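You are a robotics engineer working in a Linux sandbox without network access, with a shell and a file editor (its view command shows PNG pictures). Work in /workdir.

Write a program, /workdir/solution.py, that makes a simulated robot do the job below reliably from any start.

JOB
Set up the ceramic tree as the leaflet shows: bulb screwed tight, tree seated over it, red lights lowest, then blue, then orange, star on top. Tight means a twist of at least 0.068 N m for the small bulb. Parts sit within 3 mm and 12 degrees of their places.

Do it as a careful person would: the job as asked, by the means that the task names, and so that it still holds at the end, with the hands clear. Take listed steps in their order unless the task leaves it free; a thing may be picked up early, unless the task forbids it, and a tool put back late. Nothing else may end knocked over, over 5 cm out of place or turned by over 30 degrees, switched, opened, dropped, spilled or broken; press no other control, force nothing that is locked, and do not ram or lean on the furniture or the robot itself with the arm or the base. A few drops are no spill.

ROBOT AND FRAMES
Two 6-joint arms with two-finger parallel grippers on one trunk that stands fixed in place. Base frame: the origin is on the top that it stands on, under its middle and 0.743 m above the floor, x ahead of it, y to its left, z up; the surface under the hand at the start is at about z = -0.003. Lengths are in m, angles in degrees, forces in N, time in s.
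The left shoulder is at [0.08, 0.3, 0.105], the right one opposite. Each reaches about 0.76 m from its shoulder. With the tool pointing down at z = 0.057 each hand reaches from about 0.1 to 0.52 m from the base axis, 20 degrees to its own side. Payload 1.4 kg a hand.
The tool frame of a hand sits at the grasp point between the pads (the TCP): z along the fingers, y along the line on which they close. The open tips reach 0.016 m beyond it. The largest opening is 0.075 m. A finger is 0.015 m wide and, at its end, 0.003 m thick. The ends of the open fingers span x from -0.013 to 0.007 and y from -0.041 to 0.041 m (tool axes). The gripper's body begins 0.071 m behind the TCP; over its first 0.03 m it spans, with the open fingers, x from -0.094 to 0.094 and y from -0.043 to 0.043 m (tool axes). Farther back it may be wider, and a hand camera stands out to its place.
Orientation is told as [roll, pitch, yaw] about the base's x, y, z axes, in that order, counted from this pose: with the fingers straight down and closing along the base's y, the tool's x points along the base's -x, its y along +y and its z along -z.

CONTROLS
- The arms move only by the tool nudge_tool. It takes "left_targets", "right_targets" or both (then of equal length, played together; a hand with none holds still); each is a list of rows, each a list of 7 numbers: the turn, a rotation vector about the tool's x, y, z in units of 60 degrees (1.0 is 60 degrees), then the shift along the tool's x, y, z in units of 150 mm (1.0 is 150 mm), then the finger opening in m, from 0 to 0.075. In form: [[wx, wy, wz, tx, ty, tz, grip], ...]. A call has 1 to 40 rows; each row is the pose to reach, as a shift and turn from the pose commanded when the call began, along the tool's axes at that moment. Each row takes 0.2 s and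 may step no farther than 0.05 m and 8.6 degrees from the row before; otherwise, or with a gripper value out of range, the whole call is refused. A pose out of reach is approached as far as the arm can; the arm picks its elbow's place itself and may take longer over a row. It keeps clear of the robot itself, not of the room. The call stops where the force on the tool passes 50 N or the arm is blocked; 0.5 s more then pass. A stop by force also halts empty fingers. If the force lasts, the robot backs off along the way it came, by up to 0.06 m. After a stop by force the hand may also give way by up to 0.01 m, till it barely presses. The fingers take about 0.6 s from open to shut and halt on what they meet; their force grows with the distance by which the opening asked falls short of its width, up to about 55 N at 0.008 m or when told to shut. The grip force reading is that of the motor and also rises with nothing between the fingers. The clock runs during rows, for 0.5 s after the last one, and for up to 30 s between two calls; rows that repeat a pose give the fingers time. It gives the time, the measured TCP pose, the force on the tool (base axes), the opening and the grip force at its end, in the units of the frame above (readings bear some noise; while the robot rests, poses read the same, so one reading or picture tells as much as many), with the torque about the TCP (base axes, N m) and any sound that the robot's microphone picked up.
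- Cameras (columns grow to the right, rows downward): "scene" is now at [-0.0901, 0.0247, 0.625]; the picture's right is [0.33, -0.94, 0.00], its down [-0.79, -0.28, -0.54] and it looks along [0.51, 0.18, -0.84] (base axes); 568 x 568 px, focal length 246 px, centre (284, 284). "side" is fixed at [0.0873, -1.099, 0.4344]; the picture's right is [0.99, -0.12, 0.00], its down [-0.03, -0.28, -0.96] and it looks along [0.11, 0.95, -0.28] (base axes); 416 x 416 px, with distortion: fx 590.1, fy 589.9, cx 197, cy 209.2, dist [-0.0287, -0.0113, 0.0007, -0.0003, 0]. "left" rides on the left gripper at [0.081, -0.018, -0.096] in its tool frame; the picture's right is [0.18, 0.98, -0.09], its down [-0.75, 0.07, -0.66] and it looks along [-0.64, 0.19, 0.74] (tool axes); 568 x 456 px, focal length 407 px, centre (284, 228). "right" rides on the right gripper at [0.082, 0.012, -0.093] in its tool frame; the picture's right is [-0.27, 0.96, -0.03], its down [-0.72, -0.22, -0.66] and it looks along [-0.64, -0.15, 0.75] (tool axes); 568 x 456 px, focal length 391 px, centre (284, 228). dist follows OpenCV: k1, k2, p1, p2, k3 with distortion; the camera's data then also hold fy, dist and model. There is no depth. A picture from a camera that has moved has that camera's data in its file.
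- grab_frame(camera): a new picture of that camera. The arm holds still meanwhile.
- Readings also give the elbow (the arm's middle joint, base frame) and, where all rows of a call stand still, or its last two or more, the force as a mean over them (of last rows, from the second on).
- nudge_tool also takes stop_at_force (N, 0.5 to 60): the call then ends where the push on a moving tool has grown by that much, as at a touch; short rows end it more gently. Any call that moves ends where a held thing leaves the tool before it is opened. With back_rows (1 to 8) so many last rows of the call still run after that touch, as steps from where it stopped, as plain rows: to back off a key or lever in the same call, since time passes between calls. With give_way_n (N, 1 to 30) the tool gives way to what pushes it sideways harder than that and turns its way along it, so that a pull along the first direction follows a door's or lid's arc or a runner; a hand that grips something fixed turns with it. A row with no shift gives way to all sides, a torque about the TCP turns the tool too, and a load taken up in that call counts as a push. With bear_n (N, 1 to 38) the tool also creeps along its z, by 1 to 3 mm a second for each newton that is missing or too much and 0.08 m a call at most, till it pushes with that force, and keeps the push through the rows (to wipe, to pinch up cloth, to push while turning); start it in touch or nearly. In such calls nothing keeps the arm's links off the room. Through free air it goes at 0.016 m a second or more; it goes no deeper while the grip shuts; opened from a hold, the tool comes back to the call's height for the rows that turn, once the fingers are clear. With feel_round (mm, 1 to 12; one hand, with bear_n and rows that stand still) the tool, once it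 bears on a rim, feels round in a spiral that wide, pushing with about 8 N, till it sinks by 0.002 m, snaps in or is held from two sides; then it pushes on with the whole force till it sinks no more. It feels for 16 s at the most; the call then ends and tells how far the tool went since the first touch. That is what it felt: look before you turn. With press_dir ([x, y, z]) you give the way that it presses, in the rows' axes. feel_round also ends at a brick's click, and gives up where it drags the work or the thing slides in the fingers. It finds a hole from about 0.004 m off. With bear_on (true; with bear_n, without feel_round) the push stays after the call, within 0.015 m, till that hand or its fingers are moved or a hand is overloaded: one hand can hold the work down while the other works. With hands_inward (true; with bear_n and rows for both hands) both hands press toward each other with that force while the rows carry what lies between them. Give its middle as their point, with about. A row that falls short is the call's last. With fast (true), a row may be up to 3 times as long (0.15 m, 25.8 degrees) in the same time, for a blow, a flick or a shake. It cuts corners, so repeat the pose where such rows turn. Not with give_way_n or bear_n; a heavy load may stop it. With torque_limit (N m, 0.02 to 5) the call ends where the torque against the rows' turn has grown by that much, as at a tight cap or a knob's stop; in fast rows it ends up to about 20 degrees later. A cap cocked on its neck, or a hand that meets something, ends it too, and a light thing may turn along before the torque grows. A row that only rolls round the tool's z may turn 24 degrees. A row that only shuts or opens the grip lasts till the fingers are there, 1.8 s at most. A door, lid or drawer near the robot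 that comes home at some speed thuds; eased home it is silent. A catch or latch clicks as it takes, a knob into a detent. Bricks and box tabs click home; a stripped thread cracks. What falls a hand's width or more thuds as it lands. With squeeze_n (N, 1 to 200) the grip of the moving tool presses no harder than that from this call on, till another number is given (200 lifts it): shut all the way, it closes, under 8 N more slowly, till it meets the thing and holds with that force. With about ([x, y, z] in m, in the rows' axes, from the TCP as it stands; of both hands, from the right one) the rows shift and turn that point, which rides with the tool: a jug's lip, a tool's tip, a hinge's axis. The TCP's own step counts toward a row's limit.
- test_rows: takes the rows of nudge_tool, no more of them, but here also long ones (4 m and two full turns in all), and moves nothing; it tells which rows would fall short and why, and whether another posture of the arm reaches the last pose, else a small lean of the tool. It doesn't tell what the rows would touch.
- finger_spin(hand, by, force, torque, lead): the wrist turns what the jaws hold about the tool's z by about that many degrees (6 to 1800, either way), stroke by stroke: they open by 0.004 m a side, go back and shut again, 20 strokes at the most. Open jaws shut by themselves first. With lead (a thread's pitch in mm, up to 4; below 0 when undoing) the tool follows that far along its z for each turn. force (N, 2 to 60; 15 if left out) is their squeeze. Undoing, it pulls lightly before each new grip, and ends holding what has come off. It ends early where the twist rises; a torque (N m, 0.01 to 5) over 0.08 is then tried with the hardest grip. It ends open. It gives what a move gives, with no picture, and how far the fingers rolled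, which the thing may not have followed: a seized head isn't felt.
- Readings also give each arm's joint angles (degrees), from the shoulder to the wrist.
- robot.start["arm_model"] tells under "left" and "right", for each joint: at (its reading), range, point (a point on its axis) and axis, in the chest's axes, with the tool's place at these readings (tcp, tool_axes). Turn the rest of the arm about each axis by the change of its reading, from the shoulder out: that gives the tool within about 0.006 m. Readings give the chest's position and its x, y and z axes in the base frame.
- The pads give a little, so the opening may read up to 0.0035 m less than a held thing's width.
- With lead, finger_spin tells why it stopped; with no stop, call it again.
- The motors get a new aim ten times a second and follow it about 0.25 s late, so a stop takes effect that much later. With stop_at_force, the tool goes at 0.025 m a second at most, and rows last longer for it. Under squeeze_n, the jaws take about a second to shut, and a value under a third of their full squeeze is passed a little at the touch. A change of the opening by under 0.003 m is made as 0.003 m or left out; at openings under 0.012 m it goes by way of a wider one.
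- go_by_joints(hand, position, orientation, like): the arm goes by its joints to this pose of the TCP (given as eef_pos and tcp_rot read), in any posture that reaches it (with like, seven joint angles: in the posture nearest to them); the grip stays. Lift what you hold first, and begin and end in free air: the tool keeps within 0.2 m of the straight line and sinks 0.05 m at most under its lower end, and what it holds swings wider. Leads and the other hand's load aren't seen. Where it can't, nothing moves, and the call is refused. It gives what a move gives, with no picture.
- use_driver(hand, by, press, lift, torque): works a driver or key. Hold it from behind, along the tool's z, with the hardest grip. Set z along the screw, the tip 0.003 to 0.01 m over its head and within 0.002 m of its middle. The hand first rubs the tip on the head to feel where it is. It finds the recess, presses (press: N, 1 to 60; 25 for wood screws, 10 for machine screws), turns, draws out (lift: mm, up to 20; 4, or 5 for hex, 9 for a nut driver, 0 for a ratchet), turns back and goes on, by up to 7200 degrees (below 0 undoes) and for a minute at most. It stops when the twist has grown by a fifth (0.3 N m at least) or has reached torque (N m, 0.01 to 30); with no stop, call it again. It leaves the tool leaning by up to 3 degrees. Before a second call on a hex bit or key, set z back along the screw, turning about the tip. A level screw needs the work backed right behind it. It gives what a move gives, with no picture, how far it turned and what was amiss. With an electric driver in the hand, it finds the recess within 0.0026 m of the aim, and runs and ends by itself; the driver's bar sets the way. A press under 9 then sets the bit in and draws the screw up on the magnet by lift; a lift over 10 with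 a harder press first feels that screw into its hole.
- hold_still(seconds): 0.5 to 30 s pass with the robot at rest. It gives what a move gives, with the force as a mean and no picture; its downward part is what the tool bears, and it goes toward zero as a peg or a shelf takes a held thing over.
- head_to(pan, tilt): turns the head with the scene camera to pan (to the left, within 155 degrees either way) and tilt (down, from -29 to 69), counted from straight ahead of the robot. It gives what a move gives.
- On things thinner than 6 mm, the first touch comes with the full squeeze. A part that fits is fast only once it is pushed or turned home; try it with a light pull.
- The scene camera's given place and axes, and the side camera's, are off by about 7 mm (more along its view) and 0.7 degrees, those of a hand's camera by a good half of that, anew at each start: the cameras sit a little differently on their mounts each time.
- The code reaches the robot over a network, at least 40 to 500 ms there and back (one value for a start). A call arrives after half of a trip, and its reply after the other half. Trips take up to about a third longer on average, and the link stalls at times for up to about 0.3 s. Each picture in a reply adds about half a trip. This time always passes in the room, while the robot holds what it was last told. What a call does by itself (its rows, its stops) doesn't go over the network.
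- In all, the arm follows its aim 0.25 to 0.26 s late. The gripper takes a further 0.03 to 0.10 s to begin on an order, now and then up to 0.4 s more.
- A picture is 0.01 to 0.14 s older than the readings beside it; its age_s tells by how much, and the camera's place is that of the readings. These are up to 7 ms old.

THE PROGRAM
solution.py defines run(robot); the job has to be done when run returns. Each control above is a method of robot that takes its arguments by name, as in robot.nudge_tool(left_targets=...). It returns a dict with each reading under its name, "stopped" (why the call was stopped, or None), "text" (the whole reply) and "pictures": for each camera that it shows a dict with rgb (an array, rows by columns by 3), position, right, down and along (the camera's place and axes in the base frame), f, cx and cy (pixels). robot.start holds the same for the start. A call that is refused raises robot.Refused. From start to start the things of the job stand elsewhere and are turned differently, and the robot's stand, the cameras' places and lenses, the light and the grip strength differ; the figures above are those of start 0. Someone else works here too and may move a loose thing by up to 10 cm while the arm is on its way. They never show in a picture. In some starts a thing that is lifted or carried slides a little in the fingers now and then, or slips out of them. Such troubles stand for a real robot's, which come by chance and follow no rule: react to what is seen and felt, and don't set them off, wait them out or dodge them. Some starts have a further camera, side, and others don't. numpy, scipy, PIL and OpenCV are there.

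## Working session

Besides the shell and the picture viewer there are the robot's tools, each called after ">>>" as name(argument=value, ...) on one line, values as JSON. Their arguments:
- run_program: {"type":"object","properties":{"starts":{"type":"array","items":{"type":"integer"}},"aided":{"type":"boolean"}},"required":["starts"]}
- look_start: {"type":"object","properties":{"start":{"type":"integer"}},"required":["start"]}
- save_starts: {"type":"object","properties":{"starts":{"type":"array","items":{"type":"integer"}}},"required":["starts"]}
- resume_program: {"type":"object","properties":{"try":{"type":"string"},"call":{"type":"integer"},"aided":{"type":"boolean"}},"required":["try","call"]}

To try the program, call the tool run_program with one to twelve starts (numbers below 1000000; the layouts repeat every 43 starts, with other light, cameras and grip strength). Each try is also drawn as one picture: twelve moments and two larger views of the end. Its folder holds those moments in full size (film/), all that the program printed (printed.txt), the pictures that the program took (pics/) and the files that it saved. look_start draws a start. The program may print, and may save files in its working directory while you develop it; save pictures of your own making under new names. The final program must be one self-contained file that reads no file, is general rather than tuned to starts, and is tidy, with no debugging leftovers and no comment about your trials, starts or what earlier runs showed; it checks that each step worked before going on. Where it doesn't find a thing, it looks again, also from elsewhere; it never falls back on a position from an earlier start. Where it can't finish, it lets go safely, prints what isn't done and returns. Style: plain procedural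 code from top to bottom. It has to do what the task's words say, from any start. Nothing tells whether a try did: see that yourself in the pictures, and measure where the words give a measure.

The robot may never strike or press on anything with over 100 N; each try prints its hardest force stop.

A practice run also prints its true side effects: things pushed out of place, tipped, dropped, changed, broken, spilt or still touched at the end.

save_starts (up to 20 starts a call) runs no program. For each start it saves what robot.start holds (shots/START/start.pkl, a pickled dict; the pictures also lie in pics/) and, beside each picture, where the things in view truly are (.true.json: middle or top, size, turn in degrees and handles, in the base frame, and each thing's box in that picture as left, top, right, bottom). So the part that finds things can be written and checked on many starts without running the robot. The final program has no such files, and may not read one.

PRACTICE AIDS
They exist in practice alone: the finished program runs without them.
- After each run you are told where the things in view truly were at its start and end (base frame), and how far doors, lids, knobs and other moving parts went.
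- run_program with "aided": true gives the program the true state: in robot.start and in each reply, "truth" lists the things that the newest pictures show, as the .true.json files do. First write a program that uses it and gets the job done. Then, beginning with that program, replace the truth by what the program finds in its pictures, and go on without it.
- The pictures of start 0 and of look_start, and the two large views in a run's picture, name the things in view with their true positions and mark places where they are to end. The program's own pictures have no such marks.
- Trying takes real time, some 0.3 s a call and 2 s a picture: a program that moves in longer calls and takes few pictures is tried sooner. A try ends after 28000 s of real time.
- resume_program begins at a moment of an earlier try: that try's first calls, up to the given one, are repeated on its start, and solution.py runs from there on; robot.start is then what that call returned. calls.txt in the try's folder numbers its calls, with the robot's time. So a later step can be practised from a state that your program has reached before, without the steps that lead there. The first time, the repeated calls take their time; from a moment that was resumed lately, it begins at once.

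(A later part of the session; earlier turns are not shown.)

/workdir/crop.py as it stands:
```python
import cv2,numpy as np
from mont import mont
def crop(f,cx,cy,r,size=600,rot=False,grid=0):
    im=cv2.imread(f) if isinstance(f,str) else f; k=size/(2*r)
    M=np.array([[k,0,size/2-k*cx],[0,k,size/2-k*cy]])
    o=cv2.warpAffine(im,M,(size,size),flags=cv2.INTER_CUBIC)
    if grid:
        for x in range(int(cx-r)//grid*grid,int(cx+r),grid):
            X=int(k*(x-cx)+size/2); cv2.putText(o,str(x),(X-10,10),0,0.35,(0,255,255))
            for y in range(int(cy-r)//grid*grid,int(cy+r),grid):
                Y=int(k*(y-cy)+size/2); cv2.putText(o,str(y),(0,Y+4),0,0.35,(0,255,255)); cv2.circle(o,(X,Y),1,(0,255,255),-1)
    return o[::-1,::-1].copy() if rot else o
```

```bash
cd /workdir && cat src/f_world.py src/g_move.py
```

```text
# ---------------------------------------------------------------- what is where
# One Kalman filter holds the faults of the arms and cameras, the table's height, the size of the set
# and the pose of each thing. Every outline that is found in a picture improves all of them.

def new_unknowns(spread, mean=0.0):
    slot = len(S.x) + np.arange(len(spread))
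    S.x = np.r_[S.x, np.zeros(len(spread)) + mean]
    S.P = np.pad(S.P, (0, len(spread)))
    S.P[slot, slot] = np.square(spread)
    return slot


def with_changes():
    """The unknowns, followed by copies with each one changed a little."""
    return S.x + 1e-6 * np.eye(len(S.x) + 1, len(S.x), -1)


def pose_slopes(poses):
    """How a pose, worked out for with_changes(), moves in its own frame with each unknown."""
    return move_size(inv(poses[0]) @ poses[1:]).T / 1e-6


def learn(slopes, told, pull):
    """Takes in a measurement, given as its information matrix and that times its miss."""
    gain = S.P @ slopes.T @ inv(np.eye(len(told)) + told @ slopes @ S.P @ slopes.T)
    S.x = S.x + gain @ pull
    S.P = S.P - gain @ told @ slopes @ S.P
    S.P = (S.P + S.P.T) / 2


def assume_zero(values, spread):
    """Takes in that some values, worked out for with_changes(), are about zero."""
    told = np.eye(values.shape[1]) / np.square(spread)
    learn((values[1:] - values[0]).T / 1e-6, told, -told @ values[0])


def table_height(x=None):
    return (S.x if x is None else x)[..., 0]


def size(x=None):
    return (S.x if x is None else x)[..., 1]


def joint_faults(hand, q, x):
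    """How far the joints truly are from their readings q."""
    arm, load = S.arm[hand], joint_loads(q)
    return (x[..., arm.offset] + x[..., arm.drift] + x[..., arm.gain] * q + x[..., arm.sag] * load
            + x[..., arm.hang] * np.tanh(load / 0.1) + x[..., arm.play] * arm.last_way)


def links(hand, q, x=None):
    """The true frames of the links and the TCP at joint readings q."""
    x = S.x if x is None else x
    return plain_links(shift(*shoulder(hand)) @ small_move(x[..., S.arm[hand].foot]), q + joint_faults(hand, q, x))


def tool_at(hand, q=None, x=None):
    return links(hand, S.arm[hand].joints if q is None else q, x)[-1]


def joints_for(hand, T):
    """The joint readings at which the TCP truly has pose(s) T."""
    true = q = plain_joints(shift(*shoulder(hand)) @ small_move(S.x[S.arm[hand].foot]), T)
    for _ in range(3):
        q = true - joint_faults(hand, q, S.x)
    return q


def mount_of(hand, x=None):
    """The hand camera's pose in the tool's frame."""
    return S.arm[hand].bracket @ small_move((S.x if x is None else x)[..., S.arm[hand].mount])


def camera_at(camera, x=None):
    if camera in SIDE:
        return tool_at(camera, x=x) @ mount_of(camera, x)
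    return S.head @ small_move((S.x if x is None else x)[..., S.head_fault])


def pose_of(thing, x=None):
    """A thing rides on the table (None), on a hand, or on another thing."""
    x = S.x if x is None else x
    if thing.on is None:
        under = shift(0, 0, table_height(x)) @ thing.anchor
    elif isinstance(thing.on, str):
        under = tool_at(thing.on, x=x) @ thing.anchor
    else:
        under = pose_of(thing.on, x) @ scaled(thing.anchor, size(x))
    return under @ small_move(x[..., thing.slot])


def spot_on(thing, point):
    """Where a point of a thing's shape (in mm) is."""
    return point_of(pose_of(thing), np.asarray(point) * MM * size())


def set_pose(thing, on, anchor, doubt):
    thing.on, thing.anchor = on, anchor
    S.x[thing.slot] = S.P[thing.slot] = S.P[:, thing.slot] = 0
    unsettle(thing, doubt)


def unsettle(thing, doubt):
    S.P[np.ix_(thing.slot, thing.slot)] += doubt


def new_thing(kind, on, anchor, doubt):
    slot = S.spare_slots.pop() if S.spare_slots else new_unknowns(np.zeros(6))
    thing = SimpleNamespace(number=next(S.numbers), kind=kind, slot=slot, seat=None, tries=0)
    set_pose(thing, on, anchor, doubt)
    S.things.append(thing)
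    return thing


def forget(thing):
    S.things = [other for other in S.things if other is not thing]
    S.spare_slots.append(thing.slot)
    for rider in riders(thing):
        forget(rider)


def riders(carrier):
    return [thing for thing in S.things if thing.on is carrier or isinstance(carrier, str) and thing.on == carrier]


def all_of(*kinds):
    return [thing for thing in S.things if thing.kind in kinds]


def the(kind):
    if not all_of(kind):
        raise Trouble("the %s was not found" % kind)
    return all_of(kind)[0]


def told_tool_pose(reply, hand):
    T = shift(*reply[hand + "_eef_pos"])
    T[:3, :3] = Rotation.from_euler("xyz", reply[hand + "_tcp_rot"], degrees=True).as_matrix() * (-1, 1, -1)
    return T


def told_camera_pose(picture):
    T = shift(*picture["position"])
    T[:3, :3] = Rotation.from_matrix(np.array([picture[axis] for axis in ("right", "down", "along")]).T).as_matrix()
    return T


def begin_arm(hand, start):
    T = told_tool_pose(start, hand)
    S.arm[hand] = arm = SimpleNamespace(
        aim=T, joints=plain_joints(shift(*shoulder(hand)), T), last_way=np.zeros(6),
        usual_lag=np.ones((2, 6)), lag=np.ones((2, 6)),
        grip=0.075, opening=start[hand + "_gripper_width"], bracket=inv(T) @ told_camera_pose(start["pictures"][hand]),
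        offset=new_unknowns(np.array([1, 1, 1.5, 2, 1.5, 1.5]) * DEG),
        drift=new_unknowns(DRIFT), gain=new_unknowns(np.full(6, 0.004)),
        sag=new_unknowns(np.array([0, 0.06, 0.12, 0.3, 0.4, 0]) * DEG, np.array([0, 0.03, 0.06, 0.38, 0.35, 0]) * DEG),
        hang=new_unknowns(np.full(6, 0.15 * DEG), 0.12 * DEG),
        play=new_unknowns(np.full(6, 0.08 * DEG), -np.array([0.1, 0.04, 0.02, 0.03, 0.04, 0.13]) * DEG),
        foot=new_unknowns([12 * MM, 8 * MM, 6 * MM, 0.4 * DEG, 0.8 * DEG, 0.7 * DEG], [0, 0, 0, 0, -0.8 * DEG, 0]),
        mount=new_unknowns([3 * MM, 3 * MM, 6 * MM, 0.3 * DEG, 0.3 * DEG, 0.3 * DEG]))
    for swing in (0, -50 * DEG * SIDE[hand]):
        q = np.array([swing, 25 * DEG, 90 * DEG, 65 * DEG, 0, 0])
        told = plain_links(shift(*shoulder(hand)), q)[-1]
        assume_zero((tool_at(hand, q, with_changes()) - told)[:, :3, 3], 6 * MM)


DRIFT = np.array([0.12, 0.1, 0.1, 0.15, 0.15, 0.2]) * DEG  # joint faults that change with the posture


def begin(robot):
    S.robot, S.random, S.numbers = robot, np.random.default_rng(0), itertools.count()
    S.x, S.P, S.arm, S.things, S.spare_slots, S.obstacles = np.zeros(0), np.zeros((0, 0)), {}, [], [], []
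    new_unknowns([5 * MM, 0.045], [-5 * MM, 1])
    S.head_fault = new_unknowns([5 * MM, 5 * MM, 10 * MM, 0.5 * DEG, 0.5 * DEG, 0.5 * DEG])
    S.head = told_camera_pose(robot.start["pictures"]["scene"])
    for hand in SIDE:
        begin_arm(hand, robot.start)


def note_joints(hand, reply):
    arm = S.arm[hand]
    q = (np.delete(reply[hand + "_joint angles"], 2) - (0, 0, 0, 0, 90, 0)) * DEG
    q[[0, 4, 5]] *= -SIDE[hand]
    poses = plain_links(shift(*shoulder(hand)), q + 1e-6 * np.eye(7, 6, -1))[-1]
    noise = np.repeat([0.1 * MM, 0.05 * DEG], 3)
    J, miss = pose_slopes(poses) / noise[:, None], move_size(inv(poses[0]) @ told_tool_pose(reply, hand)) / noise
    q += np.linalg.solve(J.T @ J + np.eye(6) / (0.035 * DEG) ** 2, J.T @ miss)
    moved = q - arm.joints
    kept = np.exp(-np.abs(moved).max() / (25 * DEG) - 0.1 * np.tanh(np.abs(moved) / (0.5 * DEG)) - 0.01)
    S.x[arm.drift] *= kept
    S.P[arm.drift] *= kept[:, None]
    S.P[:, arm.drift] *= kept
    S.P[arm.drift, arm.drift] += (1 - kept ** 2) * DRIFT ** 2
    arm.last_way = np.clip(arm.last_way + np.where(np.abs(moved) > 0.06 * DEG, moved, 0) / (0.2 * DEG), -1, 1)
    arm.joints, arm.opening = q, reply[hand + "_gripper_width"]


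# ---------------------------------------------------------------- looking

HEIGHT = {"tree": 187, "base": 40, "board": 15, "star": 62, "bulb": 53, "red": 39, "blue": 39, "orange": 39}
LANDMARKS = ("board", "tree", "base")


def take_picture(camera):
    picture = S.robot.grab_frame(camera=camera)["pictures"][camera]
    view = make_view(picture)
    view.camera, view.pose = camera, None  # the pose is filled in before the camera moves on
    if camera not in SIDE:
        S.head = told_camera_pose(picture)
    view.robot = robot_parts(camera)
    return view


def robot_parts(camera):
    """The robot's own shapes, each with its pose in the camera's frame and a margin."""
    shapes, back = [], inv(camera_at(camera))
    for hand in SIDE:
        frames = links(hand, S.arm[hand].joints)
        shapes.append((hand_shape(S.arm[hand].opening), back @ frames[6], (1.2 if hand == camera else 4) * MM))
        if hand != camera:
            shapes += [(parts, back @ frames[k], 0) for k, parts in ARM_SHAPES.items()]
    return shapes


def as_seen(view, pose, x=None):
    """A pose in the camera's frame, in the shapes' own scale."""
    camera = camera_at(view.camera, x) if view.pose is None else view.pose
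    return scaled(inv(camera) @ pose, 1 / size(x))


def hiders(view, thing=None):
    """All that may hide a thing in a picture, for outline()."""
    others = [(parts, np.diag([1 / size()] * 3 + [1]) @ T, margin) for parts, T, margin in view.robot]
    for other in S.things:
        if other is not thing:
            holder = thing is not None and other is thing.on or other.kind == "board"
            others.append((SHAPES[other.kind], as_seen(view, pose_of(other)), (-0.3 if holder else 1) * MM))
    return others


def covered(view, shapes):
    """The pixels that these shapes (as from hiders) cover."""
    mask = np.zeros(view.rgb.shape[:2], np.uint8)
    for parts, T, _ in shapes:
        for piece in parts:
            corners = carry(T, piece.corners)
            if (corners[:, 2] > 0.01).sum() > 2:
                uv = np.clip(pixels(view, corners[corners[:, 2] > 0.01]), -3000, 3000)
                cv2.fillConvexPoly(mask, cv2.convexHull(uv.round().astype(np.int32)), 1)
    return mask


def learn_from_fit(slopes, fit, floor):
    """floor: the part of the doubt that no number of edge points removes."""
    trust = inv(np.eye(6) + fit.told @ floor)
    learn(slopes, trust @ fit.told, trust @ fit.pull)


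def match(view, thing, extra=0.0):
    """Fits a thing near where it is believed to be; extra is doubt on top of what the filter has."""
    x = with_changes()
    poses = as_seen(view, pose_of(thing, x), x)
    slopes = pose_slopes(poses)
    doubt = slopes @ S.P @ slopes.T + extra + doubt_of(0.15, 0.15)
    fit = fit_shape(view, SHAPES[thing.kind], poses[0], doubt, hiders(view, thing))
    if fit is not None:
        fit.slopes = slopes
    return fit


def track(view, thing, extra=0.0):
    """True if the picture shows the thing about where it was believed to be; None if it could not show it."""
    fit = match(view, thing, extra)
    S.fits.append((thing.kind, fit))  # DEV
    if fit is None or fit.edges.weight.sum() < (40 if thing.kind in LANDMARKS else 14):
        return None
    if fit.share < (0.55 if thing.kind in LANDMARKS else 0.68) or fit.surprise > 30:
        return False
    unsettle(thing, extra)
    middle = shift(0, 0, HEIGHT[thing.kind] * MM / 2)
    learn_from_fit(fit.slopes, fit, doubt_of(0.15, 0.1 if thing.kind in LANDMARKS else 0.7, middle))
    return True


def find_fingers(hand):
    """Measures how the hand's camera sits, from the fingers in its picture."""
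    view = take_picture(hand)
    poses = inv(mount_of(hand, with_changes()))
    slopes = pose_slopes(poses)
    fit = fit_shape(view, hand_shape(S.arm[hand].opening), poses[0], slopes @ S.P @ slopes.T + doubt_of(0.2, 0.05))
    if fit is None or fit.share < 0.7:
        return False
    learn_from_fit(slopes, fit, doubt_of(0.25, 0.15))
    return True


# ---------------------------------------------------------------- moving
# A joint stops short of its aim because of friction. That lag is learnt and added to each aim.

def friction(q):
    return ((0.27, 0.3, 0.3, 0.45, 0.55, 0.55) + (0, 0.1, 0.09, 0.35, 0.7, 0) * np.abs(joint_loads(q))) * DEG


def told_joints(hand, T):
    return plain_joints(shift(*shoulder(hand)), T)


def told_pose(hand, q):
    return plain_links(shift(*shoulder(hand)), q)[-1]


def note(reply):
    S.reply = reply
    for hand in SIDE:
        note_joints(hand, reply)
    return reply


def reset_aim(hand):
    """Makes the arm's aim known again, after a call that ended early or moved by itself."""
    T = told_pose(hand, S.arm[hand].joints)
    angles = Rotation.from_matrix(T[:3, :3] * (-1, 1, -1)).as_euler("xyz", degrees=True)
    S.arm[hand].aim = T
    try:
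        note(S.robot.go_by_joints(hand=hand, position=T[:3, 3].tolist(), orientation=angles.tolist()))
    except S.robot.Refused as e:
        print("REFUSED", e)  # DEV


def send(hand, aims, still=1, pace=1.0, **options):
    """Runs the arm's aim through these joint angles. False if the call ended early."""
    arm = S.arm[hand]
    poses = []
    for a, b in zip([told_joints(hand, arm.aim)] + list(aims), aims):
        for count in range(1, 200):
            T = told_pose(hand, np.linspace(a, b, count + 1))
            steps = move_size(inv(T[:-1]) @ T[1:])
            if length(steps[:, :3]).max() < 0.045 * pace and length(steps[:, 3:]).max() < 8 * DEG * pace ** 0.5:
                break
        poses += list(T[1:])
    poses += poses[-1:] * still
    for first in range(0, len(poses), 20):
        rows = move_size(inv(arm.aim) @ np.array(poses[first:first + 20]))
        rows = np.c_[rows[:, 3:] / (60 * DEG), rows[:, :3] / 0.15, np.full(len(rows), arm.grip)]
        reply = note(S.robot.nudge_tool(**{hand + "_targets": rows.tolist()}, **options))
        arm.aim = poses[first:first + 20][-1]
        if reply["stopped"] or "out of reach" in reply["text"]:
            reset_aim(hand)
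            return False
    return True


def follow(hand, way, lead=1.0, free=True, **options):
    """Takes the joints along a list of postures, with each aim ahead by the joint's lag."""
    arm, six = S.arm[hand], np.arange(6)
    start, ahead, ways, aims = arm.joints, 0.8 * (told_joints(hand, arm.aim) - arm.joints), np.zeros(6), []
    if np.abs(way[-1] - start).max() > 10 * DEG:
        arm.lag = arm.usual_lag.copy()
    for a, b in zip([start] + list(way), way):
        moving = np.abs(b - a) > 0.015 * DEG
        ways = np.where(moving, np.sign(b - a), ways)
        lag = ways * arm.lag[(ways > 0).astype(int), six] * friction(b) * lead
        turned_back = np.abs((lag - ahead) * moving).max() > 0.5 * DEG
        ahead = np.where(moving, lag, ahead)
        aims += [a + ahead, b + ahead] if turned_back else [b + ahead]
    done = send(hand, aims, **options)
    if done and free:
        lag = (aims[-1] - arm.joints) * ways / friction(arm.joints)
        for j in np.flatnonzero(ways):
            k, went = int(ways[j] > 0), (arm.joints[j] - start[j]) * ways[j]
            if went < 0.06 * DEG:
                arm.lag[k, j] = np.clip(lag[j] + 0.05, arm.lag[k, j], 3)
            elif moving[j]:
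                arm.lag[k, j] += 0.5 * (np.clip(lag[j], -0.5, 3) - arm.lag[k, j])
                arm.usual_lag[k, j] += 0.15 * (np.clip(lag[j], 0, 2.2) - arm.usual_lag[k, j])
    return done


JOINT_SETS = np.array(list(itertools.product((0, 1), repeat=6)), float)[1:]


def miss_of(T, goal, point):
    """How far a point of the tool, and the tool's turn, are from those at the goal (base axes)."""
    turned = Rotation.from_matrix(goal[:3, :3] @ np.swapaxes(T[..., :3, :3], -1, -2)).as_rotvec()
    return np.concatenate([point_of(goal, point) - point_of(T, point), turned], -1)


def edge_to(hand, goal, point, within, degrees=1.5, tries=5, free=True):
    """Brings a point of the tool to within (x, y, z) mm of its place, using the joints that do so most surely."""
    arm, allowed = S.arm[hand], np.r_[np.ones(3) * within * MM, np.ones(3) * degrees * DEG]
    for attempt in range(tries + 1):
        misses = miss_of(tool_at(hand, arm.joints + 1e-5 * np.eye(7, 6, -1)), goal, point) / allowed
        if length(misses[0]) < 1 or attempt == tries:
            return length(misses[0]) < 1.5
        J = (misses[0] - misses[1:]).T / 1e-5
        used = J * JOINT_SETS[:, None]
        steps = np.linalg.solve(np.swapaxes(used, 1, 2) @ used + np.eye(6) / (12 * DEG) ** 2,
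                                (misses[0] @ used)[..., None])[..., 0]
        going_on = (told_joints(hand, arm.aim) - arm.joints) * np.sign(steps) > 0.4 * friction(arm.joints)
        scatter = np.where(going_on, 0.1, 0.16) * DEG * JOINT_SETS
        best = (((misses[0] - steps @ J.T) ** 2).sum(1) + scatter ** 2 @ (J ** 2).sum(0)).argmin()
        if not follow(hand, [arm.joints + steps[best]], np.where(going_on[best], 1, 0.9), free, pace=0.4):
            return False
```

```bash
cd /workdir && cat src/h_room.py lib.py scene_test.py dev_fine.py
```

```text
# ---------------------------------------------------------------- finding the big things with the head camera

GRID = np.stack(np.meshgrid(np.arange(0.02, 0.85, 0.006), np.arange(-0.7, 0.75, 0.006), [0.0], indexing="ij"), -1)[:, :, 0]
CARD = turn(1, 28 * DEG)  # the leaflet leans back from its lower edge
LEAFLET = [part(carry(CARD, oblong(210, 148.5, 0, 8)[:, [2, 0, 1]] + (0, 0, 151)), "white", reverse=0.6, solid=False)]


def on_table(mm, degrees):
    """The doubt about a thing that stands flat."""
    return doubt_of(np.array([mm, mm, 0.1]), np.array([0.05, 0.05, degrees]))


def disc(radius):
    return cv2.getStructuringElement(cv2.MORPH_ELLIPSE, (2 * int(radius) + 1,) * 2)


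def from_above(view, image, height):
    """A picture laid out over GRID at a height above the table."""
    points = carry(inv(view.pose), GRID + UP * (table_height() + height))
    return sample(image.astype(np.float32), pixels(view, points))


def at_height(view, uv, height):
    """The point that a pixel shows, if it lies at this height above the table."""
    eye, ray = view.pose[:3, 3], view.pose[:3, :3] @ rays(view, uv)
    return eye + ray * (table_height() + height - eye[2]) / min(ray[2], -0.05)


def best_places(score, count):
    tops = np.argwhere(score >= ndimage.maximum_filter(score, 15))
    return [GRID[i, j] for i, j in sorted(tops, key=lambda at: -score[tuple(at)])[:count]]


def blob_score(view, colour, height, inner, outer):
    """How much a disc about each place stands out, on all sides, from what is round it."""
    image = cv2.GaussianBlur(from_above(view, view.log @ STANDS_OUT[colour], height), (0, 0), 1)
    score = 0
    for a in np.arange(16) * np.pi / 8:
        within, beyond = (ndimage.shift(image, np.array([np.cos(a), np.sin(a)]) * r / 0.006, order=0, mode="nearest")
                          for r in (inner, outer))
        score = score + (within - beyond) / (np.abs(within - beyond) + 0.12)
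    return score * (1 - from_above(view, covered(view, hiders(view)), height))


def best_fit(view, parts, anchors, doubt, thing=None):
    """Of several poses on the table, the one from which the shape fits the picture best: (fit, pose)."""
    others = hiders(view, thing)
    fits = [fit_shape(view, parts, as_seen(view, shift(0, 0, table_height()) @ T), doubt, others) for T in anchors]
    fit = max(filter(None, fits), key=lambda f: f.count * f.share ** 2, default=None)
    if fit is None:
        return None, None
    T = view.pose @ scaled(fit.pose, size())
    return fit, shift(*at_height(view, pixels(view, fit.pose[:3, 3]), 0)[:2], 0) @ turn(2, heading(T[:, 0]))


def table_colour(view):
    near = (length(GRID - (0.25, 0, 0)) < 0.3) & (from_above(view, covered(view, hiders(view)), 0) == 0)
    return np.median(from_above(view, view.log, 0)[near], axis=0)


def tree_guesses(view):
    """Places and turns at which bright spots lie like the tree's cups round something dark or green."""
    free = 1 - covered(view, hiders(view))
    spots = cv2.morphologyEx(view.log @ np.float32(STANDS_OUT["white"]), cv2.MORPH_TOPHAT, disc(5))
    spots = np.clip(cv2.dilate(cv2.GaussianBlur(spots, (0, 0), 1), disc(1)), 0, 0.6) * free
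    green = np.clip((view.log - table_colour(view)) @ STANDS_OUT["green"], 0, 0.5) * free
    body = sum(cv2.GaussianBlur(from_above(view, green, z), (0, 0), 3) for z in (0.02, 0.06, 0.1))
    scores = np.zeros((12,) + body.shape)
    for cups in CUPS.values():
        level = from_above(view, spots, cups[0][2] * MM * size())
        for k, score in enumerate(scores):
            for cup in carry(turn(2, k * 7.5 * DEG), cups) * MM * size():
                score += ndimage.shift(level, -cup[:2] / 0.006, order=0) * body
    return [shift(*at) @ turn(2, yaw * DEG) for at in best_places(scores.max(0), 5) for yaw in range(0, 90, 15)]


def find_big(view, kind):
    """Looks for the base, the board or the tree all over the table."""
    if kind == "base":
        guesses = [shift(*at) for at in best_places(blob_score(view, "white", 0.012, 0.045, 0.078), 6)]
    elif kind == "board":
        guesses = [shift(*at) @ turn(2, yaw * DEG) for yaw in range(0, 360, 18)
                   for at in best_places(blob_score(view, "wood", 0.012, 0.065, 0.145), 2)]
    else:
        guesses = tree_guesses(view)
    fit, T = best_fit(view, SHAPES[kind], guesses, on_table(16, 7) + doubt_of(np.array([0, 0, 12]), 0.5))
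    S.fits.append((kind, fit))  # DEV
    if fit is not None and fit.share > (0.4 if kind == "tree" else 0.55):
        return new_thing(kind, None, T, on_table(15, 5))


def find_leaflet(view):
    """The pose of the middle of the leaflet's lower edge, or None."""
    ink = cv2.morphologyEx(view.log.mean(-1), cv2.MORPH_BLACKHAT, disc(4)) > 0.3
    ink = ink & (cv2.dilate(covered(view, hiders(view)), disc(4)) == 0)
    guesses = []
    for at in best_places(cv2.GaussianBlur(from_above(view, ink, 0.13), (0, 0), 12), 2):
        places = GRID[length(GRID - at + 0.07 * unit(at)) < 0.2]
        for yaw in np.arange(-60, 61, 3) * DEG:
            T = shift(0, 0, table_height()) @ turn(2, yaw)
            edges = outline(view, LEAFLET, inv(view.pose) @ shift(*places.mean(0)) @ T, spacing=14)
            if len(edges.points) > 8:
                uv = pixels(view, carry(inv(view.pose), carry(T, edges.points)[:, None] + places))
                score = edge_strength(view, edges, uv, 2.5).mean(0)
                guesses.append((score.max(), shift(*places[score.argmax()]) @ turn(2, yaw)))
    guesses = [T for _, T in sorted(guesses, key=lambda guess: -guess[0])[:8]]
    parts = [part(LEAFLET[0].corners / MM / size(), "white", reverse=0.6, solid=False)]
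    fit, T = best_fit(view, parts, guesses, on_table(12, 2) + doubt_of(np.array([0, 0, 8]), 1))
    S.fits.append(("leaflet", fit))  # DEV
    return shift(0, 0, table_height()) @ T if fit is not None and fit.share > 0.45 else None


def find_bottles(view):
    """The feet of other things that stand on the table."""
    shapes = hiders(view)
    if S.leaflet is not None:
        shapes.append((LEAFLET, inv(view.pose) @ S.leaflet, 0))
    known = cv2.dilate(covered(view, shapes), disc(2))
    off = cv2.GaussianBlur(view.log, (0, 0), 1) - table_colour(view)
    light = off.mean(-1)
    foreign = np.maximum(length(off - light[..., None]) / (0.09 + 0.07 * np.abs(light)), light / 0.35)
    foreign = np.clip(np.maximum(foreign, -light / 0.85) * 2 - 1.3, 0, 1) * (1 - known)
    feet = GRID.reshape(-1, 1, 3) + UP * table_height()
    away = unit((feet - view.pose[:3, 3]) * (1, 1, 0))
    across, column = np.cross(UP, away), feet + UP * np.linspace(0.01, 0.11, 6)[:, None]

    def at(image, points):
        return sample(image.astype(np.float32), np.swapaxes(pixels(view, carry(inv(view.pose), points)), 0, 1)
                      .reshape(-1, GRID.shape[1], 2)).reshape(-1, *GRID.shape[:2], *image.shape[2:])

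    def side(radius):
        step = length(at(view.log, column + across * (radius - 0.005)) - at(view.log, column + across * (radius + 0.005)))
        return np.minimum(step / 0.35, 1).mean(0)

    sides = np.max([np.sqrt(side(r) * side(-r)) for r in (0.02, 0.026, 0.032, 0.038, 0.045)], axis=0)
    body = np.mean([at(foreign, column + across * r).mean(0) for r in (-0.012, 0, 0.012)], axis=0)
    before = at(foreign, feet - away * np.array([0.045, 0.06, 0.075])[:, None]).mean(0)
    score = sides * body * (1 - before) * (length(GRID) > 0.25)
    for hand in SIDE:
        score *= length((GRID - shoulder(hand))[..., :2]) > 0.15
    if S.leaflet is not None:
        score *= carry(inv(S.leaflet), GRID)[..., 0] < 0.22
    bottles = []
    for foot in best_places(score, 6):
        near = [length((foot - other) * (1, 1, 0)) < 0.07 for other in bottles]
        if score[length(GRID - foot) < 1e-6][0] > 0.42 and not any(near):
            bottles.append(foot + UP * table_height())
    S.dbg = score  # DEV
    return bottles

import pickle,json,os,sys,glob,time
from scipy.optimize import least_squares
for _f in sorted(glob.glob('/workdir/src/*.py')): exec(compile(open(_f).read(),_f,'exec'))
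from crop import crop,mont
np.set_printoptions(precision=2,suppress=True,linewidth=220)
U6=np.array([MM]*3+[DEG]*3)
def draw(view,fits,k=2,centre=None,r=None,size=450):
    im=np.ascontiguousarray((255*(view.rgb[...,::-1]/255)**0.75).astype(np.uint8))
    if centre is None: o=cv2.resize(im,None,fx=k,fy=k,interpolation=cv2.INTER_CUBIC); m=lambda u:(u+0.5)*k-0.5
    else: o=crop(im,*centre,r,size); k=size/2/r; m=lambda u:(u-centre)*k+size/2
    for f in fits:
        if f is None: continue
        for u,h in zip(m(pixels(view,carry(f.pose,f.edges.points))),f.hit): cv2.circle(o,tuple((u*16).astype(int)),14,(0,255,0) if h else (255,0,255),-1,cv2.LINE_AA,4)
    return o
def zoom(view,f,size=450,txt=''):
    u=pixels(view,carry(f.pose,f.edges.points)); o=draw(view,[f],centre=(u.min(0)+u.max(0))/2,r=np.ptp(u,axis=0).max()/2+12,size=size)
    cv2.putText(o,f'{txt} {f.share:.2f} n{f.count:.0f} s{f.surprise:.0f}',(3,14),0,0.45,(0,255,255)); return o
from lib import *
def load(a):
    if a.isdigit():
        st=pickle.load(open(f'shots/{a}/start.pkl','rb')); n=a; pic=st['pictures']['scene']; rep=st
    else:
        n=a.split('start')[1]; st=pickle.load(open(f'shots/{n}/start.pkl','rb')); pic=dict(st['pictures']['scene']); pic['rgb']=cv2.imread(sorted(glob.glob(f'runs/{a}/pics/*scene.png'))[1])[...,::-1]; rep=None
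    R=SimpleNamespace(start=st,grab_frame=lambda camera:dict(pictures={camera:pic})); begin(R); S.fits=[]
    if rep is None:
        for h in SIDE: S.arm[h].joints=np.array([25*SIDE[h],-40,100,50,0,0])*DEG
    return {t['name']:t for t in json.load(open(f'shots/{n}/pics/000_scene.true.json'))['things']}
if __name__=='__main__':
  ims=[]
  for a in sys.argv[1:]:
    tr=load(a); t0=time.time(); v=take_picture('scene'); v.pose=camera_at('scene'); o=''
    for k,nm in [('base','tree base'),('board','peg board'),('tree','ceramic tree')]:
        find_big(v,k)
        if all_of(k) and nm in tr: T=pose_of(the(k)); o+=' %s %s %.0f'%(k,((T[:2,3]-tr[nm]['centre'][:2])/MM).round(),wrap(heading(T[:,0])/DEG-tr[nm]['yaw'],90))
    S.leaflet=find_leaflet(v); B=find_bottles(v); o+=' B'+str([round(float(S.dbg[length((GRID-b)[...,:2])<1e-6][0]),2) for b in B])
    print(a,'%.1fs'%(time.time()-t0),o,[round(float(f.share),2) for k,f in S.fits if f])
    im=draw(v,[f for k,f in S.fits],1)
    for b in B: cv2.line(im,*[tuple(u) for u in pixels(v,carry(inv(v.pose),[b,b+UP*.2])).astype(int).tolist()],(0,0,255),2)
    ims.append(im[70:450,40:520])
  cv2.imwrite('view/a.png',mont(ims[:12],4))
import pickle,time
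class Rec:
    def __init__(s,r): s.r=r; s.log=[]; s.start=r.start; s.Refused=r.Refused
    def __getattr__(s,n):
        def f(**k):
            o=getattr(s.r,n)(**k); s.log.append((n,k,{a:b for a,b in o.items() if a!='pictures'})); return o
        return f
LOG=[]
_send=send
def send(hand,aims,**k):
    q0=S.arm[hand].joints; r=_send(hand,aims,**k); LOG.append((S.tag,hand,q0,aims[-1],S.arm[hand].joints,S.reply['time'])); return r
def run(robot):
    t0=time.time(); begin(Rec(robot)); S.fits=[]; S.tag='park'; E=[]
    park={h:np.array([25*SIDE[h],-40,100,50,0,0])*DEG for h in SIDE}
    for h in SIDE:
        q=S.arm[h].joints; reset_aim(h); print('reset',S.reply['time'],((S.arm[h].joints-q)/DEG).round(2),S.reply['text'][:150].replace('\n','|'))
        q2=q+np.array([0,-25,-3,0,0,0])*DEG; q2[3]=86*DEG
        follow(h,[q2,park[h]])
    robot.grab_frame(camera='scene')
    h='right'
    for k in range(8):
        while True:
            T=shift(S.random.uniform(.2,.42),S.random.uniform(-.3,-.1),S.random.uniform(.12,.15))@turn(2,S.random.uniform(-3,3))@turn(1,np.pi+S.random.uniform(-.8,.8)); q=joints_for(h,T)
            if joint_room(q)>6*DEG and clearance(h,q,robot_solids(h)+[box(shift(.3,.3,0),(1,.3,.3))],0.075)>0.025: break
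        S.tag='far'; follow(h,find_way(h,S.arm[h].joints,q,robot_solids(h)+[box(shift(.3,.3,0),(1,.3,.3)),box(shift(.3,0,0),(1,1,.06))],0.075),still=2)
        for tag,d,w in [('hover',(0,0,0),(.5,.5,2)),('fix',(*S.random.normal(0,1.5,2),0),(.5,.5,2)),('down',(0,0,-12),(.5,.5,1.5)),('fix',(*S.random.normal(0,.7,2),0),(.5,.5,1.5)),('down',(0,0,-5),(.5,.5,.7))]:
            T=shift(*np.array(d)*MM)@T; n=len(LOG); S.tag=tag
            ok=edge_to(h,T,(0,0,.03),np.array(w),tries=6)
            E.append((tag,ok,[miss_of(tool_at(h,l[4]),T,(0,0,.03)) for l in LOG[n:]]))
        q=S.arm[h].joints; note(robot.hold_still(seconds=2)); print('creep',((S.arm[h].joints-q)/DEG).round(2)) if k<3 else 0
        if k%4==0:
            q=S.arm[h].joints; t=S.reply['time']; reset_aim(h); print('reset',round(S.reply['time']-t,2),((S.arm[h].joints-q)/DEG).round(2),S.reply[h+'_force'])
    print(S.arm[h].usual_lag.round(2).tolist(),'real',time.time()-t0)
    pickle.dump((LOG,E,S.robot.log),open('log.pkl','wb'))
```

```bash
cd /workdir && rm -f fits.pkl && cat crop.py mont.py fake.py ekf_test.py && python scene_test.py 009_start0 009_start2 009_start13 009_start4 008_start26 3 10 15 17 7 11 18; cat shots/0/pics/000_scene.true.json | head -c 3500
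```

```text
import cv2,numpy as np
from mont import mont
def crop(f,cx,cy,r,size=600,rot=False,grid=0):
    im=cv2.imread(f) if isinstance(f,str) else f; k=size/(2*r)
    M=np.array([[k,0,size/2-k*cx],[0,k,size/2-k*cy]])
    o=cv2.warpAffine(im,M,(size,size),flags=cv2.INTER_CUBIC)
    if grid:
        for x in range(int(cx-r)//grid*grid,int(cx+r),grid):
            X=int(k*(x-cx)+size/2); cv2.putText(o,str(x),(X-10,10),0,0.35,(0,255,255))
            for y in range(int(cy-r)//grid*grid,int(cy+r),grid):
                Y=int(k*(y-cy)+size/2); cv2.putText(o,str(y),(0,Y+4),0,0.35,(0,255,255)); cv2.circle(o,(X,Y),1,(0,255,255),-1)
    return o[::-1,::-1].copy() if rot else o
import sys, cv2, numpy as np
def mont(ims, cols):
    h=max(i.shape[0] for i in ims); w=max(i.shape[1] for i in ims)
    rows=(len(ims)+cols-1)//cols
    o=np.zeros((rows*h,cols*w,3),np.uint8)
    for k,i in enumerate(ims):
        r,c=divmod(k,cols); o[r*h:r*h+i.shape[0],c*w:c*w+i.shape[1]]=i
    return o
if __name__=='__main__':
    out=sys.argv[1]; cols=int(sys.argv[2]); sc=float(sys.argv[3])
    ims=[]
    for f in sys.argv[4:]:
        i=cv2.imread(f); i=cv2.resize(i,None,fx=sc,fy=sc,interpolation=cv2.INTER_CUBIC if sc>1 else cv2.INTER_AREA)
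        cv2.putText(i,f[-30:],(3,12),0,0.4,(0,255,255),1); ims.append(i)
    cv2.imwrite(out,mont(ims,cols))
import pickle,json,sys,numpy as np,time
import solution as X
from scipy.spatial.transform import Rotation
class Fake:
    class Refused(Exception): pass
    def __init__(s,n):
        s.start=pickle.load(open(f'shots/{n}/start.pkl','rb')); s.start['truth']=json.load(open(f'shots/{n}/pics/000_scene.true.json'))['things']; s.r=dict(s.start); s.t=0
        s.aim={h:X.told_tool_pose(s.r,h) for h in X.SIDE}; s.q={h:X.told_joints(h,s.aim[h]) for h in X.SIDE}
    def to(s,h,T):
        a=X.told_joints(h,T); f=X.friction(a)*1.1; s.q[h]=np.clip(s.q[h],a-f,a+f); T=X.told_pose(h,s.q[h]); s.r=dict(s.r); s.r['time']=s.t
        s.r[h+'_eef_pos']=T[:3,3]; s.r[h+'_tcp_rot']=Rotation.from_matrix(T[:3,:3]@np.diag([-1.,1,-1])).as_euler('xyz',degrees=True)
    def nudge_tool(s,**k):
        for h in X.SIDE:
            if h+'_targets' in k:
                s.t+=0.5+0.2*len(k[h+'_targets'])
                for r in np.array(k[h+'_targets']): T=s.aim[h]@X.small_move(np.r_[r[3:6]*.15,r[:3]*np.pi/3]); s.to(h,T)
                s.aim[h]=T; s.r[h+'_gripper_width']=max(r[6],0.012)
        return s.r
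    def grab_frame(s,camera): return s.start
    def go_by_joints(s,hand,**k): s.aim[hand]=X.told_pose(hand,s.q[hand]); return s.r
    def hold_still(s,**k): return s.r
f=Fake(int(sys.argv[1])); X.run(f); print(f.t)
from lib import *
CAM,OBJ,W,O=pickle.load(open('ba.pkl','rb'))
for run in W:
    st,L=pickle.load(open(f'runs/{run}/log.pkl','rb')); s,tz,obs=W[run]; names={o['j']:o['name'] for o in O if o['run']==run}
    R=SimpleNamespace(start=st); begin(R); S.fits=[]; rng=np.random.default_rng(0); TH={}
    for j,n in sorted(names.items()):
        T=shift(0,0,-tz)@OBJ[run,j]@np.diag([1/s]*3+[1])
        if j<3: TH[j]=new_thing(n,None,T@small_move(rng.normal(size=6)*[.004,.004,0,0,0,.04]),doubt_of(np.array([6,6,.05]),np.array([.03,.03,4])))
        else: TH[j]=new_thing(n,None,T,doubt_of(5,5))
    t0=time.time(); cnt={}
    for i,l in enumerate(L):
        h=l['cam']; R.grab_frame=lambda camera:dict(pictures={camera:l['pic']})
        for hh in SIDE: note_joints(hh,l['reply'])
        if h!='scene' and l['pic']['position'][2]>0.33 and l['pic']['along'][2]>-0.3:
            if S.arm[h].opening>0.03: find_fingers(h)
            continue
        v=take_picture(h); S.fits=[]; C0=camera_at(h); res=[]
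        for t in S.things:
            if h=='scene' and t.kind not in LANDMARKS: continue
            if in_picture(v,pixels(v,point_of(as_seen(v,pose_of(t)),(0,0,.02))),-60 if t.kind in LANDMARKS else 10): r=track(v,t); res.append(r); cnt.setdefault(t.kind,[]).append(r)
        if (i%4==0 or i<8) and run[-1]=='3': print(i,h,'upd',move_size(inv(C0)@camera_at(h))/U6,'s %.3f tz %.1f'%(size()/s,(table_height()-tz)/MM),[(k[:2],round(f.share,1).item(),int(f.surprise)) for k,f in S.fits if f][:4])
    print(run,'t',time.time()-t0,'s %.3f tz %.1f'%(size()/s,(table_height()-tz)/MM),{k:(v.count(True),v.count(False)) for k,v in cnt.items()})
    print([((pose_of(TH[j])-OBJ[run,j])[:3,3]/MM).round(1).tolist() for j in list(TH)[:8]])
009_start0 3.5s  base [-4.  1.] -24 tree [ 2. -1.] -3 B[0.76, 0.45] [0.88, 0.83, 0.62, 0.92]
009_start2 3.4s  base [ -3. -11.] -8 tree [ -3. -11.] 0 B[0.96, 0.92, 0.83, 0.82, 0.79, 0.69] [0.86, 0.74, 0.81, 0.28]
009_start13 3.0s  base [-3.  0.] -7 tree [-5.  1.] 0 B[0.45] [0.87, 0.82, 0.59, 1.0]
009_start4 3.3s  base [-5.  2.] -22 tree [-1.  2.] -0 B[0.7, 0.6, 0.59] [0.85, 0.76, 0.61, 0.88]
008_start26 3.1s  base [13. 14.] 15 tree [ 8. 16.] 2 B[0.48] [0.86, 0.81, 0.59, 0.94]
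3 3.8s  base [ 3. -5.] 32 tree [  3. -10.] -1 B[] [0.83, 0.84, 0.52, 0.95]
10 3.2s  base [ 2. -3.] 23 tree [ 2. -2.] 0 B[0.61] [0.87, 0.83, 0.64, 1.0]
15 3.6s  base [-3. 10.] 39 B[1.0, 0.57, 0.46] [0.87, 0.69, 0.38, 1.0]
17 3.4s  base [-2.  3.] -31 B[] [0.85, 0.82, 0.4, 1.0]
7 3.3s  base [ 3. -1.] -35 board [ 2. -5.] -0 tree [-1.  2.] 2 B[0.77, 0.46] [0.88, 0.84, 0.6, 0.87]
11 3.2s  base [-3.  5.] 37 tree [ 184. -445.] -2 B[0.95, 0.6] [0.85, 0.79, 0.43, 1.0]
18 3.2s  base [  8. -11.] -17 board [10. -8.] -1 tree [ 249. -306.] 24 B[0.48] [0.68, 0.81, 0.45, 1.0]
{"time_s": 0.0, "things": [{"name": "tree base", "centre": [0.239, 0.14, 0.02], "size": [0.129, 0.129, 0.045], "yaw": -154.0, "tilt": 0, "foot_top_z": [-0.003, 0.042], "box": [261, 282, 306, 321]}, {"name": "ceramic tree", "centre": [0.225, 0.35, 0.095], "size": [0.137, 0.137, 0.196], "yaw": 28.0, "tilt": 0, "foot_top_z": [-0.003, 0.193], "box": [210, 248, 240, 303]}, {"name": "peg light", "centre": [0.24, -0.165, 0.023], "size": [0.014, 0.014, 0.041], "yaw": -95.0, "tilt": 0, "foot_top_z": [0.002, 0.043], "box": [389, 328, 396, 336]}, {"name": "peg light", "centre": [0.282, -0.119, 0.023], "size": [0.014, 0.014, 0.041], "yaw": 138.0, "tilt": 0, "foot_top_z": [0.002, 0.043], "box": [374, 309, 380, 317]}, {"name": "peg light", "centre": [0.409, -0.08, 0.018], "size": [0.014, 0.014, 0.041], "yaw": -46.0, "tilt": 0, "foot_top_z": [-0.003, 0.038]}, {"name": "peg light", "centre": [0.364, -0.218, 0.004], "size": [0.014, 0.014, 0.041], "yaw": -178.0, "tilt": 90, "foot_top_z": [-0.004, 0.012], "box": [406, 300, 421, 306]}, {"name": "peg light", "centre": [0.301, -0.232, 0.004], "size": [0.014, 0.014, 0.041], "yaw": 156.0, "tilt": 90, "foot_top_z": [-0.005, 0.013], "box": [410, 318, 424, 328]}, {"name": "peg light", "centre":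 [0.271, 0.036, 0.004], "size": [0.014, 0.014, 0.041], "yaw": -178.0, "tilt": 90, "foot_top_z": [-0.004, 0.012], "box": [314, 299, 328, 305]}, {"name": "peg light", "centre": [0.265, -0.241, 0.004], "size": [0.014, 0.014, 0.041], "yaw": 1.0, "tilt": 90, "foot_top_z": [-0.004, 0.012], "box": [412, 333, 428, 339]}, {"name": "peg light", "centre": [0.186, 0.048, 0.004], "size": [0.014, 0.014, 0.041], "yaw": 169.0, "tilt": 90, "foot_top_z": [-0.004, 0.012], "box": [302, 322, 315, 330]}, {"name": "peg light", "centre": [0.232, -0.033, 0.023], "size": [0.014, 0.014, 0.041], "yaw": -171.0, "tilt": 0, "foot_top_z": [0.002, 0.043], "box": [339, 314, 345, 322]}, {"name": "peg light", "centre": [0.279, -0.074, 0.023], "size": [0.014, 0.014, 0.041], "yaw": -20.0, "tilt": 0, "foot_top_z": [0.002, 0.043], "box": [358, 305, 364, 312]}, {"name": "peg light", "centre": [0.417, -0.176, 0.018], "size": [0.014, 0.014, 0.041], "yaw": 147.0, "tilt": 0, "foot_top_z": [-0.003, 0.038], "box": [399, 278, 406, 285]}, {"name": "peg light", "centre": [0.326, -0.116, 0.023], "size": [0.014, 0.014, 0.041], "yaw": 163.0, "tilt": 0, "foot_top_z": [0.002, 0.043], "box": [375, 296, 382, 303]}, {"name": "star", "centre": [0.379, -0.113, 0.035], "size": [0.048, 0.013, 0.065], "yaw": 98.0, "tilt": 0, "foot_top_z": [0.002, 0.068], "box": [375, 275, 392, 288]}, {"name": "small bulb", "centre": [0.374, -0.025, 0.03], "size": [0.023, 0.023, 0.057], "yaw": 132.0, "tilt": 0, "foot_top_z": [0.001, 0.058], "box": [347, 270, 355, 281]}]}
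```

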